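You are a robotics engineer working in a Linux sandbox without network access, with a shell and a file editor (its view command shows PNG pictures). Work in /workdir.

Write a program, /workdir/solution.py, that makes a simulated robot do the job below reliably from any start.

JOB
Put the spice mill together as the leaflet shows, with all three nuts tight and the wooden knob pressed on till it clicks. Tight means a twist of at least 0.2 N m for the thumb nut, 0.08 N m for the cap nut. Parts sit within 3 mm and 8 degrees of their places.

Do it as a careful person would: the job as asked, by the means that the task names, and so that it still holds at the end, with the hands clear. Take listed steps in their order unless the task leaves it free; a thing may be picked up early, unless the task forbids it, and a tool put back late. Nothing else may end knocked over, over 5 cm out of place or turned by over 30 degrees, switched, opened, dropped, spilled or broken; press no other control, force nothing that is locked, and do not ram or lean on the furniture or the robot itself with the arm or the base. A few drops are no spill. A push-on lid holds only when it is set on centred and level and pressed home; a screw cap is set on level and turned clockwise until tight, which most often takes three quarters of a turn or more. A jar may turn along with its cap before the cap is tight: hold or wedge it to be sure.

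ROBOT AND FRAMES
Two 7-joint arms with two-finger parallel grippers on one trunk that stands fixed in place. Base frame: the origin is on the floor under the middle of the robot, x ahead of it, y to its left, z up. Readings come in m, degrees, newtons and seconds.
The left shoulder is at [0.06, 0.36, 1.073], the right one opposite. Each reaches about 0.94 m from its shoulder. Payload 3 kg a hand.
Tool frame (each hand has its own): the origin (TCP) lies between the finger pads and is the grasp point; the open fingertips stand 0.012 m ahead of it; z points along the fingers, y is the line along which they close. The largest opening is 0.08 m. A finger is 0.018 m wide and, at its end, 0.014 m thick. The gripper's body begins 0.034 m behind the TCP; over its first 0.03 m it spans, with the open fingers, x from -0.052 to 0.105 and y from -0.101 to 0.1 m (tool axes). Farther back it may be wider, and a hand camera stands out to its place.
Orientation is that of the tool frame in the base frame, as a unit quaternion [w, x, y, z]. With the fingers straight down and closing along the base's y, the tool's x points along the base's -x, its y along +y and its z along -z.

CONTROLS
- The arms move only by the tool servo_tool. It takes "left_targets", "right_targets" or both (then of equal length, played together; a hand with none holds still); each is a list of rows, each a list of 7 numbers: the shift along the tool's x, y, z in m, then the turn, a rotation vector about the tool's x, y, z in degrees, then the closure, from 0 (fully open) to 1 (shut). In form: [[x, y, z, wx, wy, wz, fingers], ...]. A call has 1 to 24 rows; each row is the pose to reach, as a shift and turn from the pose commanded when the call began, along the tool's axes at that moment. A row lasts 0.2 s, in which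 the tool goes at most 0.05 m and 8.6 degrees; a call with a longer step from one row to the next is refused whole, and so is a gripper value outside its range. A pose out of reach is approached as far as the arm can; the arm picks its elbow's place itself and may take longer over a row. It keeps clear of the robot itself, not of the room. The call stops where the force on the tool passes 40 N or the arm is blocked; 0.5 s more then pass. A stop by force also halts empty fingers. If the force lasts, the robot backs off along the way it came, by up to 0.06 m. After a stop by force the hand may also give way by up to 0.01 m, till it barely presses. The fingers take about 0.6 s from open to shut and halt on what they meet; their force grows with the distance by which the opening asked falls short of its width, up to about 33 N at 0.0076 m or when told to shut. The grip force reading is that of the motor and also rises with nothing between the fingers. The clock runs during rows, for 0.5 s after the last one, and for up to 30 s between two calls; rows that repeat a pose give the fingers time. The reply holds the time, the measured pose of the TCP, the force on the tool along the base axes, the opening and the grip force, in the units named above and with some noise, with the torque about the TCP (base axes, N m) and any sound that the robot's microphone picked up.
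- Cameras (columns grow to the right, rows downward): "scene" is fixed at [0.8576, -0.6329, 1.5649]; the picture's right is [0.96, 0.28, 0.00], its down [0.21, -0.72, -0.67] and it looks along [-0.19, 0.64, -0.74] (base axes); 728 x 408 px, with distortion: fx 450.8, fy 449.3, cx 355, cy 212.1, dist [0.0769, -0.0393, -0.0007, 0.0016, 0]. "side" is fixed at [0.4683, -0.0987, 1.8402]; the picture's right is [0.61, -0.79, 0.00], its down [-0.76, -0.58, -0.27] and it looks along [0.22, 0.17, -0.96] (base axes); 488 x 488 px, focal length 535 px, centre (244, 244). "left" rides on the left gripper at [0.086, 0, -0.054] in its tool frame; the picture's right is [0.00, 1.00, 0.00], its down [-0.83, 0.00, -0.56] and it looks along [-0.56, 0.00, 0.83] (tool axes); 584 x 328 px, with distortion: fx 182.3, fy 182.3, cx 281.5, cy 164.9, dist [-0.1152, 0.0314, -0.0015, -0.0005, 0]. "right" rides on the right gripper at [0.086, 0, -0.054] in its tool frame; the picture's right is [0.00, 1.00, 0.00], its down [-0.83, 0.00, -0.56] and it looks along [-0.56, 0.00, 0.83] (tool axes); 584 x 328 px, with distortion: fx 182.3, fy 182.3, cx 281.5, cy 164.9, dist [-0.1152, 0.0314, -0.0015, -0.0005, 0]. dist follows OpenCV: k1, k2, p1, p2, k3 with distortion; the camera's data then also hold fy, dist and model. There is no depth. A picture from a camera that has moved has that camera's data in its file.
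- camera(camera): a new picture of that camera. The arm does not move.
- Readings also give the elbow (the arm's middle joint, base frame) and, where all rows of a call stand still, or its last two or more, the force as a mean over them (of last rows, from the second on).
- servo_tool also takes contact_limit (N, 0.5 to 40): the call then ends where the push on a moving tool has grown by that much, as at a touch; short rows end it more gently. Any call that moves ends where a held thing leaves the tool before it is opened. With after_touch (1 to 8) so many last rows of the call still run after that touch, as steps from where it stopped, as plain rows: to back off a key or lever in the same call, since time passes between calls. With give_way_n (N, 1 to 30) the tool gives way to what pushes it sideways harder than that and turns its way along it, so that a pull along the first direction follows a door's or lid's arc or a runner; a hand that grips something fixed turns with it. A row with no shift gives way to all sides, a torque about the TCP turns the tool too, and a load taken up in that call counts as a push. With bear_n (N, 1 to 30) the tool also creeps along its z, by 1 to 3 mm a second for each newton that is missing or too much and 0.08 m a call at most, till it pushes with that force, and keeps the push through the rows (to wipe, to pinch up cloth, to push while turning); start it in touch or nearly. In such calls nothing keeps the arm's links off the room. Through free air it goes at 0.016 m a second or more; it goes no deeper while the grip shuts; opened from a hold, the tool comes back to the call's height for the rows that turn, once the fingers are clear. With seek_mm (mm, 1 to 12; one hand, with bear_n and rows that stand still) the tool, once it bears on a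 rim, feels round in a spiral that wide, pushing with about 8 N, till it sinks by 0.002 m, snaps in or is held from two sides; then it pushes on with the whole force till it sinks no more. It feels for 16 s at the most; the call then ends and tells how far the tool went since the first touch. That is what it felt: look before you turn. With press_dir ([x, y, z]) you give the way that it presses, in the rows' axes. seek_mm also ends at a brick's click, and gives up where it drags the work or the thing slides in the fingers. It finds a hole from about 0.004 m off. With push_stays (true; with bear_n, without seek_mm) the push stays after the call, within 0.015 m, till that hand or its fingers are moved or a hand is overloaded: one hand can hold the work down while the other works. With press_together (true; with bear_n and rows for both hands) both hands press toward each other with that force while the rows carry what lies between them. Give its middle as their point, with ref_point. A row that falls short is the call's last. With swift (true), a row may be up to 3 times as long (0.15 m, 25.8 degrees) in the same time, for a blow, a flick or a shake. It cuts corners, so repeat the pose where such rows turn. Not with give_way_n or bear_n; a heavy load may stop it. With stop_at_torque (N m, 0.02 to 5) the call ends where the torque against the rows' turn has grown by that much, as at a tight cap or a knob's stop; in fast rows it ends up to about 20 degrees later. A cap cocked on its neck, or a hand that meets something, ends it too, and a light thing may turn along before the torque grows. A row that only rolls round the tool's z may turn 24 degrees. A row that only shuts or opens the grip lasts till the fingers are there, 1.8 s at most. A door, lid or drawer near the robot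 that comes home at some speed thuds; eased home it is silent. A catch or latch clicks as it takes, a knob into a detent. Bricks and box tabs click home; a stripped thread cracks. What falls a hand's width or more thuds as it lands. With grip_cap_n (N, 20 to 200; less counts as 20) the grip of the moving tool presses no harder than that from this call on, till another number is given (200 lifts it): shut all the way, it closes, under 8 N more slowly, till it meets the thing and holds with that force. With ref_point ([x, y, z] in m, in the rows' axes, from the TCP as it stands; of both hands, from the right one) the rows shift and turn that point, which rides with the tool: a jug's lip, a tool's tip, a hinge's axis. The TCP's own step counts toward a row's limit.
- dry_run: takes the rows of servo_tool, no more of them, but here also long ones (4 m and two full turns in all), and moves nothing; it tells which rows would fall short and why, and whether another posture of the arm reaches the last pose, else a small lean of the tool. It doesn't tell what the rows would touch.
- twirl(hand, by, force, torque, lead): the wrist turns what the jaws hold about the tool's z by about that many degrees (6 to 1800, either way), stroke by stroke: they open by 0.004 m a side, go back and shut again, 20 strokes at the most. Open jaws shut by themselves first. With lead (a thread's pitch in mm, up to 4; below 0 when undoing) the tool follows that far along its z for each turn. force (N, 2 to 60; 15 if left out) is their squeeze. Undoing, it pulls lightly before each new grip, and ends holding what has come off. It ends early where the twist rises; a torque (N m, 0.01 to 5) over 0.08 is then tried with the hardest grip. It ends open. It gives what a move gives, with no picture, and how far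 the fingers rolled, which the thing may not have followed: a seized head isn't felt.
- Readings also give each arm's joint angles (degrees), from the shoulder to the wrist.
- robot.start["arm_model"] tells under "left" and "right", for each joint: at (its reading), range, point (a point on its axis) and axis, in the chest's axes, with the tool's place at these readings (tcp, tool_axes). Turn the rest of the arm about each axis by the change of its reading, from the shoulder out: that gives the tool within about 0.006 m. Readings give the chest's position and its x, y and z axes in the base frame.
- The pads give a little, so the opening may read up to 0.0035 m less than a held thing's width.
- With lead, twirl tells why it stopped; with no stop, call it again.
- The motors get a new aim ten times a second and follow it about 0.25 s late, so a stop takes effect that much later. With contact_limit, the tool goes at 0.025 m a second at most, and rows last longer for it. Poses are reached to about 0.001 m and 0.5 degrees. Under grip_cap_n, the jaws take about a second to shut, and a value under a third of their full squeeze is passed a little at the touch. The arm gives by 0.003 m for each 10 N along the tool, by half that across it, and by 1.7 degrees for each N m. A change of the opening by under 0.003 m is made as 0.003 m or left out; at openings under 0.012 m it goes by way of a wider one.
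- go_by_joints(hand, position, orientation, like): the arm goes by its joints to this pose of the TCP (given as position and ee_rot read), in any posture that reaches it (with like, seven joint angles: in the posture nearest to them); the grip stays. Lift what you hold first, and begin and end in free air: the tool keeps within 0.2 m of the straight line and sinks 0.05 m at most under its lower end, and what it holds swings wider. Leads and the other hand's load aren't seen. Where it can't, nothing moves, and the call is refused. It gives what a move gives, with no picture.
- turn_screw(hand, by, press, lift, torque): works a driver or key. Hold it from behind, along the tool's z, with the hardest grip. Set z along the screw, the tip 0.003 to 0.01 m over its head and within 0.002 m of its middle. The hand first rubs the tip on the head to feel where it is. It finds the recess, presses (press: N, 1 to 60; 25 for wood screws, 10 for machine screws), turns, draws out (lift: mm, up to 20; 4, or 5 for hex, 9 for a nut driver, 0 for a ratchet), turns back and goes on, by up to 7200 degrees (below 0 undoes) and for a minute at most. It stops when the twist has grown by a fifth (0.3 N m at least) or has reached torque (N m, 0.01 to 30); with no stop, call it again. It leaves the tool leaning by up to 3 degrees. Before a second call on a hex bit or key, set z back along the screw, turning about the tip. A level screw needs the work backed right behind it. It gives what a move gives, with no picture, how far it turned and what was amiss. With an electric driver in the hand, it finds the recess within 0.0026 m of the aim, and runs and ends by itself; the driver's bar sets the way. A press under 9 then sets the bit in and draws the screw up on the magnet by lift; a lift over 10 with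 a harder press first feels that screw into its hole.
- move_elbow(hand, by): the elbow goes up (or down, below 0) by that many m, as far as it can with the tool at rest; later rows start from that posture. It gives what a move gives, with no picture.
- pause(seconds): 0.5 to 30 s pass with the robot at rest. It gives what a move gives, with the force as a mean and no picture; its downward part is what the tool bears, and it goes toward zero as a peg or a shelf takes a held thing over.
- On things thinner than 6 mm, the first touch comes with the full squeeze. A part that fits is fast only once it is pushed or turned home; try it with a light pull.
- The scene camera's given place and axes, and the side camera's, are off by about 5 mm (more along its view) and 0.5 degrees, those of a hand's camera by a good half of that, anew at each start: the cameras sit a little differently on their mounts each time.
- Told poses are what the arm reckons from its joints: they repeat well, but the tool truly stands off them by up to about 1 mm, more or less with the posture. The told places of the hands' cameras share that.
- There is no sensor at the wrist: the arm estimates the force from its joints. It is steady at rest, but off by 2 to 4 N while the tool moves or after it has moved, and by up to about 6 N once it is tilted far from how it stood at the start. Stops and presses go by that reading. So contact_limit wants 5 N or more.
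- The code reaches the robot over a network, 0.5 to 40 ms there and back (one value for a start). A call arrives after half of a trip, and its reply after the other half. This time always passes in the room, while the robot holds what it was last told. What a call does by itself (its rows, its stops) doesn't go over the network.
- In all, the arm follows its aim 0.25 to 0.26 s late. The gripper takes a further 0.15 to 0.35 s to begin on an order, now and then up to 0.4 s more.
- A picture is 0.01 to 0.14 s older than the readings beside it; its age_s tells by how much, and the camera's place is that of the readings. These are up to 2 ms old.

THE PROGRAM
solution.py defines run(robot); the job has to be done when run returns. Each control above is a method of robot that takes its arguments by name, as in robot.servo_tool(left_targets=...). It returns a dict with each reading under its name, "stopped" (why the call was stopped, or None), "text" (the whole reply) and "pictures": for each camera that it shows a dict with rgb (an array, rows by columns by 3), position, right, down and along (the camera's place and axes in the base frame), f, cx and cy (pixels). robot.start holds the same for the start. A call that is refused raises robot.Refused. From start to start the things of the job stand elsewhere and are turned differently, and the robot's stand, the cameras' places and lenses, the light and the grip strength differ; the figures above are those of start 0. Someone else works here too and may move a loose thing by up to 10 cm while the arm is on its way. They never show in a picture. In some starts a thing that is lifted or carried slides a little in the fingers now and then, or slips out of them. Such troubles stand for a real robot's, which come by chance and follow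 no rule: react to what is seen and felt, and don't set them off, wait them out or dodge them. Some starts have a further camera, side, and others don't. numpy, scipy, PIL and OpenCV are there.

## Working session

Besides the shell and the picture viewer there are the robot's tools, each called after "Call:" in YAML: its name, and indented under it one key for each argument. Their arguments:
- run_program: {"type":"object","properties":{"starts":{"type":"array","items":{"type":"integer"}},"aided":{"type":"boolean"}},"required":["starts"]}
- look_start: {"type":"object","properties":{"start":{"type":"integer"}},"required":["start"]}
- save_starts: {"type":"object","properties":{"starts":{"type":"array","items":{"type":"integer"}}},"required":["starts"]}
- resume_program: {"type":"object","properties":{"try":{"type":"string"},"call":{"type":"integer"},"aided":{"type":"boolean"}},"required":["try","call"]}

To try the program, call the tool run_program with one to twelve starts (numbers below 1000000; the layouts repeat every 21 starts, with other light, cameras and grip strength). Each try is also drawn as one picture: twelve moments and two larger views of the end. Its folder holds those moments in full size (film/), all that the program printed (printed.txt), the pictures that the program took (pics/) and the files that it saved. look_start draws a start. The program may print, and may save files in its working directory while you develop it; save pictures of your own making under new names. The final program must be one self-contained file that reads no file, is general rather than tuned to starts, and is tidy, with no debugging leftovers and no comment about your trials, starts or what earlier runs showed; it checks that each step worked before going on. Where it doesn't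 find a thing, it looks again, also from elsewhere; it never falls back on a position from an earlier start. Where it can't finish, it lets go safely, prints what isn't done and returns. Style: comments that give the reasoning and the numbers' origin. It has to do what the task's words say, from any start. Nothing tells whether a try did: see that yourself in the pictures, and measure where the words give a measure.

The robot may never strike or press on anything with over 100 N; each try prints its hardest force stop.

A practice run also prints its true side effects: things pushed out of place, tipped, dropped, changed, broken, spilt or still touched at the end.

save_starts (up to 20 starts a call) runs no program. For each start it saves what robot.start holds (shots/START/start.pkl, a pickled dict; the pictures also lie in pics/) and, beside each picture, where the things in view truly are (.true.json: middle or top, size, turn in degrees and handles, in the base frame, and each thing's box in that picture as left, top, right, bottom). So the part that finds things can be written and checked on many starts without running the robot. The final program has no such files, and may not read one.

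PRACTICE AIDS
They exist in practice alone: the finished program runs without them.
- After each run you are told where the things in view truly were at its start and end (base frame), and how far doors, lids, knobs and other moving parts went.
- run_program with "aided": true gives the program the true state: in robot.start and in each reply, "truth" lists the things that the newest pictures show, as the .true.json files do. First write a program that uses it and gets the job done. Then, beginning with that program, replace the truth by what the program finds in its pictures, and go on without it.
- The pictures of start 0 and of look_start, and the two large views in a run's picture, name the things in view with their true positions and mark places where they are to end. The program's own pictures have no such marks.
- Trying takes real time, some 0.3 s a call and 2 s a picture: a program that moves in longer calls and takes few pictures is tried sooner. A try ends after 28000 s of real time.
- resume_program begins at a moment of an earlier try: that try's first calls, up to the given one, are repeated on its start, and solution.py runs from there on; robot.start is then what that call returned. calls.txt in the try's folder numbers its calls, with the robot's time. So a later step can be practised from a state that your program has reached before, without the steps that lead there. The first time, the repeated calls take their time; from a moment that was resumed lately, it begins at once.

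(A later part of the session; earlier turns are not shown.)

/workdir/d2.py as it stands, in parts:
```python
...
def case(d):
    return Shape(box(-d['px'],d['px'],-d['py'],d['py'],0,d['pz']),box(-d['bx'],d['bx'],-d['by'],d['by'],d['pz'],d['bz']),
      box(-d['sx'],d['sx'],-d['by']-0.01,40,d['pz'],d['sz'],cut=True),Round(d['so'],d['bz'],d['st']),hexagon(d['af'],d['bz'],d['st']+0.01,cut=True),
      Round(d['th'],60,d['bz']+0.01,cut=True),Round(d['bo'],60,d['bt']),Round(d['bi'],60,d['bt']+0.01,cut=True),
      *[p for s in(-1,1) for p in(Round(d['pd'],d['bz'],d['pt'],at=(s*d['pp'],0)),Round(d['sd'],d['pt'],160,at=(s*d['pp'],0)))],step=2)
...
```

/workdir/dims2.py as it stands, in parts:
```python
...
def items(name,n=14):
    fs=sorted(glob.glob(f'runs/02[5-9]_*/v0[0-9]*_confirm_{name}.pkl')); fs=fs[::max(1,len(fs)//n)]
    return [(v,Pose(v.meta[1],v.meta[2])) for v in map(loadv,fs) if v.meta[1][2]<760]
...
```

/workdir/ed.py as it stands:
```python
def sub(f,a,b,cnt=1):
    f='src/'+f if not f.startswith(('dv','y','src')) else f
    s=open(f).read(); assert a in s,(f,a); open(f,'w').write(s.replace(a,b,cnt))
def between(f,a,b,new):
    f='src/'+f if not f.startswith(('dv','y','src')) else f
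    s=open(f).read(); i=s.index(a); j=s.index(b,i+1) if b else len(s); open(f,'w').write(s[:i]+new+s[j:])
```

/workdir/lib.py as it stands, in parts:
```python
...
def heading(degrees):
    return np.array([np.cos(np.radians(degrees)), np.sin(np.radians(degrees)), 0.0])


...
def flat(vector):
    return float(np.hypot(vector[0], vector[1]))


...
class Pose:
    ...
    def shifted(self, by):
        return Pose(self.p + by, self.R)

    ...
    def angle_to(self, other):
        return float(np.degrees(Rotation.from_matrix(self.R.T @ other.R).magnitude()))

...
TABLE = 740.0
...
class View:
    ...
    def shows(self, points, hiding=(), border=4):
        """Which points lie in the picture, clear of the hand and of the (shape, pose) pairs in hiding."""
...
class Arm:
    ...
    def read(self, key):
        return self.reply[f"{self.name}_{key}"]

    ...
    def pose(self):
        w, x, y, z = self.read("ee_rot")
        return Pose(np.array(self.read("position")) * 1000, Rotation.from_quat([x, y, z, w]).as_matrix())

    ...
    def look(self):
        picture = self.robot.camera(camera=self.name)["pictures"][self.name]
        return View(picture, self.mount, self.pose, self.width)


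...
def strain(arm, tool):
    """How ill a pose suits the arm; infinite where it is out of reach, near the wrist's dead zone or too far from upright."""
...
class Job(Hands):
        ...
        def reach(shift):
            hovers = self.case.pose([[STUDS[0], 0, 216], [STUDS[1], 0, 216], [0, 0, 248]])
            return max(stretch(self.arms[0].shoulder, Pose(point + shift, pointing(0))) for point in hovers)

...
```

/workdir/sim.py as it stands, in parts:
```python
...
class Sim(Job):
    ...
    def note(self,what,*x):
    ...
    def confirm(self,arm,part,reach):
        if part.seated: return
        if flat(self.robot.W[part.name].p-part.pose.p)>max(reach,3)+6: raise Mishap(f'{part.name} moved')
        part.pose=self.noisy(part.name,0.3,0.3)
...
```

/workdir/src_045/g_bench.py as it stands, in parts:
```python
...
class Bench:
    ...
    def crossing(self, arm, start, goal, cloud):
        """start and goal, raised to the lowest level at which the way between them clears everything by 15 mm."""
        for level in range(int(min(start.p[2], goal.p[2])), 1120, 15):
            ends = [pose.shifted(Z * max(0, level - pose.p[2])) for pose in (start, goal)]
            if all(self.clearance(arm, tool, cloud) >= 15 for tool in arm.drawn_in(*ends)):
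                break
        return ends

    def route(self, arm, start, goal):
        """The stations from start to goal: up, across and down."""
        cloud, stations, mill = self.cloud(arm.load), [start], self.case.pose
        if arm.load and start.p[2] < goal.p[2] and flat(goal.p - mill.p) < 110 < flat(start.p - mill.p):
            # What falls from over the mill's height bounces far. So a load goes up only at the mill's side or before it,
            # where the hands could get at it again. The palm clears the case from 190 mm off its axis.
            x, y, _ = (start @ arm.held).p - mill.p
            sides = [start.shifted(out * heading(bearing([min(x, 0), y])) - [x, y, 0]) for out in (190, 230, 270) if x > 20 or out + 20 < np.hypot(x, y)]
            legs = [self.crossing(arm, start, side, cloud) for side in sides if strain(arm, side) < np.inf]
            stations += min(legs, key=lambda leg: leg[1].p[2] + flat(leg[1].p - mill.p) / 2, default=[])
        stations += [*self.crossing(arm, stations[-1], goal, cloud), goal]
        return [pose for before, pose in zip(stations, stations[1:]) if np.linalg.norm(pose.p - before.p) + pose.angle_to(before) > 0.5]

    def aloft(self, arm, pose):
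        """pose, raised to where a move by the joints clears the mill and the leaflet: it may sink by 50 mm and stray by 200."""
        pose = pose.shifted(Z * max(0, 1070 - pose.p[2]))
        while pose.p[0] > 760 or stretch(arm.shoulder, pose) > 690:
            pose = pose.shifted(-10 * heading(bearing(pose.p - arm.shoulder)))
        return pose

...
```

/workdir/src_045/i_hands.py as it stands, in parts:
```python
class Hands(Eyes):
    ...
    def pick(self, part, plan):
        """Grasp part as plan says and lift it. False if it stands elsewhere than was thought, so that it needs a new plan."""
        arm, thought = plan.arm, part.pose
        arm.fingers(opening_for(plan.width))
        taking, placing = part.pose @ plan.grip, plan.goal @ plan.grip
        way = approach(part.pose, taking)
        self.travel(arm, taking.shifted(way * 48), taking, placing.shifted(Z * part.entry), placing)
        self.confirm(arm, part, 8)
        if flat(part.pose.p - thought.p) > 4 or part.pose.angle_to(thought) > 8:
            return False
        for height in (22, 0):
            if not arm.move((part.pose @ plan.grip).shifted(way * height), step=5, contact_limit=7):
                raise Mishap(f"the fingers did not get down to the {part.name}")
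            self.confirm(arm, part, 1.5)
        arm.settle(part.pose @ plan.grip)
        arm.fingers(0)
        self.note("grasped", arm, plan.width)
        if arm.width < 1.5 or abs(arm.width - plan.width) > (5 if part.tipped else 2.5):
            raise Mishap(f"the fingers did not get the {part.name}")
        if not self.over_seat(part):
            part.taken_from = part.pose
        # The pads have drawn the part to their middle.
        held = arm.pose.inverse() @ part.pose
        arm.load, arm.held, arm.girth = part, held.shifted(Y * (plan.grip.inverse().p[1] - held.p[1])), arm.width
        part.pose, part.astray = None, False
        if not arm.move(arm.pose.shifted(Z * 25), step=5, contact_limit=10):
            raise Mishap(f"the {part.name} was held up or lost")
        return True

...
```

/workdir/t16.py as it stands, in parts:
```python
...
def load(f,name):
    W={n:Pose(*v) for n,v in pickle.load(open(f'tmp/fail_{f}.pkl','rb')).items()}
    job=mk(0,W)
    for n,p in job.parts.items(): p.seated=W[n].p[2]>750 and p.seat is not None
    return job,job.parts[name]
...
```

```bash
cd /workdir && sed -n 80,200p sim.py; cat > e_.py <<'E'
from ed import *
between('g_bench.py','    def route(','    def aloft(','''    def low_leg(self, arm, start, cloud):
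        """What falls from over the mill's height bounces by up to 130 mm, and may roll on. So a load goes up only at a free place
        beside the mill, midway between the table's front edge and the end of the hands' reach. These stations take it there."""
        here, mill, things = (start @ arm.held)(arm.load.shape.middle), self.case.pose.p, cKDTree(cloud[:, :2])

        def risk(spot):
            crowded = max(55 - things.query(spot[:2])[0], 0)
            return abs(spot[0] - 745) + 2 * crowded + flat(spot - mill) / 2 + flat(spot - here) / 4 + 10 * strain(arm, over(spot))

        def over(spot):
            return start.shifted((spot - here) * [1, 1, 0])

        # The palm clears the case from 190 mm off its axis.
        spots = [mill + out * heading(np.copysign(way, here[1] - mill[1])) for out in (190, 225, 260) for way in (90, 105, 120, 135)]
        legs = {risk(spot): self.crossing(arm, start, over(spot), cloud) for spot in sorted(spots, key=risk)[:4]}
        cost, leg = min(((cost + 2 * (leg[1].p[2] - start.p[2]), leg) for cost, leg in legs.items()), key=lambda option: option[0])
        return leg if cost < risk(here) + 60 else []

    def route(self, arm, start, goal):
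        """The stations from start to goal: up, across and down."""
        cloud, stations, mill = self.cloud(arm.load), [start], self.case.pose.p
        if arm.load and start.p[2] < goal.p[2] and flat(goal.p - mill) < 110 < flat(start.p - mill):
            stations += self.low_leg(arm, start, cloud)
        stations += [*self.crossing(arm, stations[-1], goal, cloud), goal]
        return [pose for before, pose in zip(stations, stations[1:]) if np.linalg.norm(pose.p - before.p) + pose.angle_to(before) > 0.5]

''')
sub('i_hands.py','''        self.confirm(arm, part, 8)
        touch = part.pose @ touch
''','''        if arm.look().shows(skin).mean() > 0.5:  # shut fingers that are tilted far hide a small part
            self.confirm(arm, part, 8)
        touch = part.pose @ touch
''')
E
python3 e_.py && ./mk.sh
```

```text
        if what=='mishap':
            L.append(f'!{x[0]}')
            if not isinstance(x[0],Mishap): L.append(traceback.format_exc())
            elif self.setbacks>=2 or self.verbose>1: pickle.dump({n:(P.p,P.R) for n,P in self.robot.W.items()},open(f'tmp/fail_{self.tag}.pkl','wb')); raise KeyboardInterrupt
        if what=='way': L.append(f'(way {x[0].name} {x[1]} {x[2]} c{x[3]:.0f}/{x[4]:.0f})')
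        if what=='drag':
            a,p,shift,got=x; W=self.robot.W; P=W[p.name]; ax=P.R[:,2]; got=got*[1,1,0]; L.append(f'(drag {p.name} {a.name} {got[:2].round()})')
            if flat(ax)>0.5:
                along=unit(ax*[1,1,0]); side=np.cross(Z,along)
                if p.period==10 or p.name=='cone': got=along*(got@along)+side*np.clip(got@side/2,-12,12)
                elif p.name in('bridge','crank','drawer') and abs(got@along)>20:
                    W[p.name]=P.turned(side,np.sign(got@along)*90,P(p.shape.middle)).shifted(along*np.sign(got@along)*15); W[p.name]=W[p.name].shifted(Z*(TABLE-W[p.name](p.shape.points)[:,2].min())); self.robot.drop(p.name); return
            W[p.name]=P.shifted(got)
        if what=='draw': L.append(f'(draw {flat(x[1]):.0f})')
    def survey(self):
        for n,p in self.parts.items():
            if not p.seated: p.pose=self.noisy(n,0.6,15 if n=='cone' else 1) if n!='leaflet' else self.robot.W[n]; p.astray=False
        self.ground=self.ground or self.find_ground()
    def find_ground(self): return Delaunay(self.cloud(self.parts["leaflet"])[::20, :2])
    def examine(self,part,near): part.pose=self.noisy(part.name); part.astray=False
    def confirm(self,arm,part,reach):
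        if part.seated: return
        if flat(self.robot.W[part.name].p-part.pose.p)>max(reach,3)+6: raise Mishap(f'{part.name} moved')
        part.pose=self.noisy(part.name,0.3,0.3)
    def see_case(self,view,reach=3,hiding=()): self.move_case(self.noisy('case',0.2,0.1))
    def see_crank(self,*a): self.turn_crank(Pose.upright(self.parts['crank'].pose.p,self.robot.W['crank'].yaw))
    def sight(self,arm): pass
    def gauge(self,*a): pass
    def inspect(self,arm,part,expected=False):
        self.overlook(arm,part.seat.p[2]); part.pose=Pose.upright((self.case.pose@self.seat_of(part)).p,part.pose.yaw); part.seated=True; self.robot.W[part.name]=part.pose
    def set_aside(self,part,*a,**k):
        b=part.pose; r=Job.set_aside(self,part,*a,**k); self.robot.log.append(f'({part.name}>{show(part.pose) if r else None})'); return r
    def pick(self,part,plan):
        self.target,self.tw=part.name,plan.width; W=self.robot.W; rng=self.rng
        if part.name in self.shove:
            self.shove.remove(part.name); n='holder' if part.name=='shaft' else part.name
            for _ in range(200):
                P=W[n].shifted(heading(rng.uniform(0,360))*rng.uniform(30,100)).turned(Z,rng.normal(0,3))
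                f=foot(n,P)
                if gapto(W,n,P)>10 and f[:,0].min()>560 and -410<f[:,1].min() and f[:,1].max()<540 and max(stretch(a.shoulder,Pose(P.p,pointing(0,35))) for a in self.arms)>0:
                    self.robot.log.append(f'<{n} {show(W[n])} shoved {show(P)}>'); W[n]=P
                    if n=='holder': W['shaft']=P.shifted(Z*7)
                    break
        return Job.pick(self,part,plan)
Arm.look=lambda s:None
def one(s,seed,shoves,verbose=0,W=None):
    rng=np.random.default_rng([s,seed]); log=[]; W=W or layout(s,rng); rb=Robot(W,log); job=Sim(rb); rb.job=job; job.rng=rng; job.verbose=verbose; job.tag=f'{s}_{seed}'
    job.shove=list(rng.choice([n for n in PARTS if PARTS[n].holds],shoves,replace=False)); t0=time.time(); ok='FAIL'
    try:
        for st in job.steps():
            if not job.attempt(*st[1:]): break
        else: ok='ok'
    except KeyboardInterrupt: ok=f'FAIL at {st[0]}'
    return f"{s}/{seed} {ok} {time.time()-t0:.0f}s "+' '.join(log)
_p=print
def print(*a,**k): pass
if __name__=='__main__':
    seed,shoves=int(sys.argv[1]),int(sys.argv[2])
    for s in sys.argv[3:]: _p(one(int(s),seed,shoves,int(os.environ.get('V',0))),flush=True)
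```

```bash
cd /workdir && cat > e_.py <<'E'
from ed import *
between('g_bench.py','    def low_leg(','    def route(','''    def low_leg(self, arm, start, cloud):
        """What falls from over the mill's height bounces by up to 130 mm, and may roll on. So a load goes up only at a free place
        beside the mill, midway between the table's front edge and the end of the hands' reach. These stations take it there."""
        def over(spot):
            return start.shifted((spot - here) * [1, 1, 0])

        def risk(spot):
            crowded = max(55 - things.query(spot[:2])[0], 0)
            return abs(spot[0] - 745) + 2 * crowded + flat(spot - mill) / 2 + flat(spot - here) / 4 + 10 * strain(arm, over(spot))

        here, mill, things = (start @ arm.held)(arm.load.shape.middle), self.case.pose.p, cKDTree(cloud[:, :2])
        # The palm clears the case from 190 mm off its axis.
        spots = [mill + out * heading(np.copysign(way, here[1] - mill[1])) for out in (190, 225, 260) for way in (90, 105, 120, 135)]
        legs = [(risk(spot), self.crossing(arm, start, over(spot), cloud)) for spot in sorted([here, *spots], key=risk)[:4]]
        self.note("rise", arm.load, here, min(legs, key=lambda leg: leg[0] + 2 * leg[1][1].p[2])[1][1] @ arm.held, start)
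        return min(legs, key=lambda leg: leg[0] + 2 * leg[1][1].p[2])[1]

''')
s=open('sim.py').read()
if "'rise'" not in s:
    s=s.replace("        if what=='draw':","        if what=='rise' and self.verbose==-1:\n            t=f'{x[0].name[:6]} {x[1][0]:.0f},{x[1][1]:.0f}>{x[2](x[0].shape.middle)[0]:.0f},{x[2](x[0].shape.middle)[1]:.0f}^{x[2].p[2]-TABLE:.0f};'\n            if t not in L: L.append(t)\n        if what=='draw':")
    open('sim.py','w').write(s)
E
python3 e_.py && ./mk.sh && nproc && (for s in "0 1 2" "3 4 5" "6 7 8" "9 10 11"; do V=-1 python3 sim.py 0 0 $s & done; wait) | sed 's/\[no plan[^]]*\]//g; s/(way[^)]*)//g'
```

```text
2
0/0 ok 72s shaft 779,236>765,312^62; cone 688,297>765,312^55; ring 688,372>707,304^55; hopper 918,339>765,347^54; bridge 839,-101>716,-96^54; bush 665,-91>716,-96^55; thumb  715,-176>715,-176^55; second 772,-304>716,-96^55; spacer 760,-121>760,-121^55; crank 630,-3>630,-3^54; cap nu 744,-240>765,-138^55; knob 597,-163>765,-138^55;
9/0 ok 74s shaft 828,252>706,252^61; cone 758,294>755,329^55; ring 599,307>706,252^55; hopper 873,372>755,329^54; bridge 826,-152>755,-121^54; bush 642,-26>642,-26^54; thumb  768,-232>768,-232^55; second 803,-341>803,-341^55; spacer 756,-172>755,-121^54; crank 677,-132>706,-114^54; cap nu 878,-292>755,-156^54; knob 578,-151>706,-114^55;
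6/0 FAIL 92s shaft 776,228>682,253^62; cone 758,311>758,311^55; ring 709,404>718,306^54; hopper 900,318>777,314^54;   (bridge>None)  !'NoneType' object has no attribute 'shows' Traceback (most recent call last):
  File "<string>", line 2063, in attempt
  File "<string>", line 1837, in mount
  File "<string>", line 1739, in fetch
  File "<string>", line 1683, in drag
AttributeError: 'NoneType' object has no attribute 'shows'
   (bridge>None)  !'NoneType' object has no attribute 'shows' Traceback (most recent call last):
  File "<string>", line 2063, in attempt
  File "<string>", line 1837, in mount
  File "<string>", line 1739, in fetch
  File "<string>", line 1683, in drag
AttributeError: 'NoneType' object has no attribute 'shows'
   (bridge>None)  !'NoneType' object has no attribute 'shows' Traceback (most recent call last):
  File "<string>", line 2063, in attempt
  File "<string>", line 1837, in mount
  File "<string>", line 1739, in fetch
  File "<string>", line 1683, in drag
AttributeError: 'NoneType' object has no attribute 'shows'
   (bridge>None)  !'NoneType' object has no attribute 'shows' Traceback (most recent call last):
  File "<string>", line 2063, in attempt
  File "<string>", line 1837, in mount
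  File "<string>", line 1739, in fetch
  File "<string>", line 1683, in drag
AttributeError: 'NoneType' object has no attribute 'shows'
   (bridge>None)  !'NoneType' object has no attribute 'shows' Traceback (most recent call last):
  File "<string>", line 2063, in attempt
  File "<string>", line 1837, in mount
  File "<string>", line 1739, in fetch
  File "<string>", line 1683, in drag
AttributeError: 'NoneType' object has no attribute 'shows'
   (bridge>None)  !'NoneType' object has no attribute 'shows' Traceback (most recent call last):
  File "<string>", line 2063, in attempt
  File "<string>", line 1837, in mount
  File "<string>", line 1739, in fetch
  File "<string>", line 1683, in drag
AttributeError: 'NoneType' object has no attribute 'shows'
   (bridge>None)  !'NoneType' object has no attribute 'shows' Traceback (most recent call last):
  File "<string>", line 2063, in attempt
  File "<string>", line 1837, in mount
  File "<string>", line 1739, in fetch
  File "<string>", line 1683, in drag
AttributeError: 'NoneType' object has no attribute 'shows'
   (bridge>None)  !'NoneType' object has no attribute 'shows' Traceback (most recent call last):
  File "<string>", line 2063, in attempt
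  File "<string>", line 1837, in mount
  File "<string>", line 1739, in fetch
  File "<string>", line 1683, in drag
AttributeError: 'NoneType' object has no attribute 'shows'

3/0 FAIL 115s shaft 858,213>743,260^62; cone 739,315>739,315^55; ring 621,350>743,295^55; hopper 844,392>743,260^54;   (bridge>None)  (thumb nut>(630,160) y-34) !'NoneType' object has no attribute 'shows' Traceback (most recent call last):
  File "<string>", line 2063, in attempt
  File "<string>", line 1837, in mount
  File "<string>", line 1739, in fetch
  File "<string>", line 1683, in drag
AttributeError: 'NoneType' object has no attribute 'shows'
   (bridge>None)  !'NoneType' object has no attribute 'shows' Traceback (most recent call last):
  File "<string>", line 2063, in attempt
  File "<string>", line 1837, in mount
  File "<string>", line 1739, in fetch
  File "<string>", line 1683, in drag
AttributeError: 'NoneType' object has no attribute 'shows'
   (bridge>None)  !'NoneType' object has no attribute 'shows' Traceback (most recent call last):
  File "<string>", line 2063, in attempt
  File "<string>", line 1837, in mount
  File "<string>", line 1739, in fetch
  File "<string>", line 1683, in drag
AttributeError: 'NoneType' object has no attribute 'shows'
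   (bridge>None)  !'NoneType' object has no attribute 'shows' Traceback (most recent call last):
  File "<string>", line 2063, in attempt
  File "<string>", line 1837, in mount
  File "<string>", line 1739, in fetch
  File "<string>", line 1683, in drag
AttributeError: 'NoneType' object has no attribute 'shows'
   (bridge>None)  !'NoneType' object has no attribute 'shows' Traceback (most recent call last):
  File "<string>", line 2063, in attempt
  File "<string>", line 1837, in mount
  File "<string>", line 1739, in fetch
  File "<string>", line 1683, in drag
AttributeError: 'NoneType' object has no attribute 'shows'
   (bridge>None)  !'NoneType' object has no attribute 'shows' Traceback (most recent call last):
  File "<string>", line 2063, in attempt
  File "<string>", line 1837, in mount
  File "<string>", line 1739, in fetch
  File "<string>", line 1683, in drag
AttributeError: 'NoneType' object has no attribute 'shows'
   (bridge>None)  !'NoneType' object has no attribute 'shows' Traceback (most recent call last):
  File "<string>", line 2063, in attempt
  File "<string>", line 1837, in mount
  File "<string>", line 1739, in fetch
  File "<string>", line 1683, in drag
AttributeError: 'NoneType' object has no attribute 'shows'
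   (bridge>None)  !'NoneType' object has no attribute 'shows' Traceback (most recent call last):
  File "<string>", line 2063, in attempt
  File "<string>", line 1837, in mount
  File "<string>", line 1739, in fetch
  File "<string>", line 1683, in drag
AttributeError: 'NoneType' object has no attribute 'shows'

1/0 ok 73s (crank>(609,240) y-59) shaft 868,247>715,257^62; cone 784,292>764,298^55; ring 694,388>764,298^55; hopper 914,366>764,333^54; bridge 817,-124>764,-152^69; bush 714,-88>714,-88^54; thumb  720,-203>764,-152^54; second 871,-332>764,-152^70; spacer 764,-91>764,-91^55; crank 630,205>715,257^54; cap nu 794,-272>764,-152^70; knob 783,-223>765,-187^55;
10/0 ok 87s  (draw 27) (crank>(658,-79) y-132) shaft 830,245>755,254^62; cone 753,379>755,289^55; ring 621,374>755,324^55; hopper 856,352>755,324^54; bridge 832,-150>832,-150^54; bush 703,-92>703,-92^54; thumb  775,-237>775,-237^54; second 649,-297>755,-161^70; spacer 751,-121>751,-121^55; crank 630,-111>660,-101^54; cap nu 719,-285>719,-285^55; knob 721,-178>754,-161^54;
7/0 ok 98s  (drawer>(605,221) y-60) (draw 21) shaft 811,232>779,290^62; cone 741,319>741,319^55; ring 688,374>721,317^55; hopper 841,363>779,325^54;   (bridge>None)  !'NoneType' object has no attribute 'shows' Traceback (most recent call last):
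  File "<string>", line 2063, in attempt
  File "<string>", line 1837, in mount
  File "<string>", line 1739, in fetch
  File "<string>", line 1683, in drag
AttributeError: 'NoneType' object has no attribute 'shows'
  [bridge cost 12] (bridge>(810,-125) y166) [bridge cost 15] bridge 809,-125>780,-126^54; bush 784,-61>784,-61^54; thumb  789,-205>780,-126^55; second 825,-329>780,-126^54; spacer 686,-107>721,-118^55; crank 621,-3>684,-65^54; cap nu 777,-273>721,-118^55; knob 677,-219>730,-84^55;
2/0 ok 73s shaft 797,249>735,270^62; cone 765,325>726,304^55; ring 611,336>726,304^55; hopper 850,395>784,346^54; bridge 836,-162>735,-97^54; bush 816,-58>735,-97^54; thumb  711,-240>735,-97^55; second 738,-306>726,-131^55; spacer 675,-166>726,-131^55; crank 603,-68>689,-78^54; cap nu 905,-232>735,-97^55; knob 616,-157>726,-132^55;
11/0 ok 72s  (draw 27) shaft 856,184>716,229^62; cone 648,342>698,296^55; ring 772,250>765,235^54; hopper 899,317>765,270^54; bridge 837,-158>765,-145^54; bush 712,-89>712,-89^54; thumb  764,-213>765,-180^55; second 845,-332>765,-180^55; spacer 666,-156>716,-139^55; crank 628,-61>670,-120^54; cap nu 763,-284>765,-215^55; knob 677,-229>707,-173^55;
8/0 ok 61s (bush>(630,-20) y-74) shaft 792,242>751,298^62; cone 772,356>751,333^55; ring 653,362>751,333^55; hopper 880,366>751,333^69; bridge 822,-152>751,-152^54; bush 630,-19>751,-152^55; thumb  737,-208>751,-187^55; second 702,-287>751,-187^54; spacer 740,-92>740,-92^55; crank 613,-131>639,-122^54; cap nu 799,-249>751,-187^54; knob 666,-215>751,-187^54;
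4/0 FAIL 201s  (draw 27) (crank>(653,-69) y-80) shaft 782,221>702,241^62; cone 743,308>743,308^55; ring 636,344>751,317^55; hopper 904,304>751,317^54;   (bridge>None)  !'NoneType' object has no attribute 'shows' Traceback (most recent call last):
  File "<string>", line 2063, in attempt
  File "<string>", line 1837, in mount
  File "<string>", line 1739, in fetch
  File "<string>", line 1683, in drag
AttributeError: 'NoneType' object has no attribute 'shows'
   (bridge>None)  !'NoneType' object has no attribute 'shows' Traceback (most recent call last):
  File "<string>", line 2063, in attempt
  File "<string>", line 1837, in mount
  File "<string>", line 1739, in fetch
  File "<string>", line 1683, in drag
AttributeError: 'NoneType' object has no attribute 'shows'
   (bridge>None)  !'NoneType' object has no attribute 'shows' Traceback (most recent call last):
  File "<string>", line 2063, in attempt
  File "<string>", line 1837, in mount
  File "<string>", line 1739, in fetch
  File "<string>", line 1683, in drag
AttributeError: 'NoneType' object has no attribute 'shows'
   (bridge>None)  !'NoneType' object has no attribute 'shows' Traceback (most recent call last):
  File "<string>", line 2063, in attempt
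  File "<string>", line 1837, in mount
  File "<string>", line 1739, in fetch
  File "<string>", line 1683, in drag
AttributeError: 'NoneType' object has no attribute 'shows'
   (bridge>None)  !'NoneType' object has no attribute 'shows' Traceback (most recent call last):
  File "<string>", line 2063, in attempt
  File "<string>", line 1837, in mount
  File "<string>", line 1739, in fetch
  File "<string>", line 1683, in drag
AttributeError: 'NoneType' object has no attribute 'shows'
   (bridge>None)  !'NoneType' object has no attribute 'shows' Traceback (most recent call last):
  File "<string>", line 2063, in attempt
  File "<string>", line 1837, in mount
  File "<string>", line 1739, in fetch
  File "<string>", line 1683, in drag
AttributeError: 'NoneType' object has no attribute 'shows'
   (bridge>None)  !'NoneType' object has no attribute 'shows' Traceback (most recent call last):
  File "<string>", line 2063, in attempt
  File "<string>", line 1837, in mount
  File "<string>", line 1739, in fetch
  File "<string>", line 1683, in drag
AttributeError: 'NoneType' object has no attribute 'shows'
   (bridge>None)  !'NoneType' object has no attribute 'shows' Traceback (most recent call last):
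  File "<string>", line 2063, in attempt
  File "<string>", line 1837, in mount
  File "<string>", line 1739, in fetch
  File "<string>", line 1683, in drag
AttributeError: 'NoneType' object has no attribute 'shows'

5/0 ok 50s (crank>(626,156) y-85) shaft 820,206>753,282^62; cone 786,339>753,282^55; ring 687,361>753,317^55; hopper 923,300>753,282^54;  (bridge>(675,235) y-158) bridge 675,235>753,282^54; bush 698,-92>698,-92^54; thumb  725,-216>725,-216^55; second 779,-280>704,-126^55; spacer 761,-154>761,-154^55; crank 631,115>704,241^54; cap nu 727,-297>753,-203^54; knob 661,-181>753,-133^55;
```

```bash
cd /workdir && cat > e_.py <<'E'
from ed import *
sub('i_hands.py','shows(skin).mean() > 0.5:','shows(skin).mean() > 0.35:')
sub('g_bench.py','''        self.note("rise", arm.load, here, min(legs, key=lambda leg: leg[0] + 2 * leg[1][1].p[2])[1][1] @ arm.held, start)
''','')
s=open('sim.py').read()
s=s.replace("Arm.look=lambda s:None","Arm.look=lambda s:types.SimpleNamespace(shows=lambda p:np.ones(3))")
open('sim.py','w').write(s)
E
python3 e_.py && ./mk.sh && cat lib.py dv.py y1.py > solution.py && python3 sim.py 0 0 6 | cut -c1-300
```

```text
6/0 ok 35s (bridge>None) (way bridge right 0 c1/1) (drag bridge right [-23.  -9.]) [bridge cost 16]
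```

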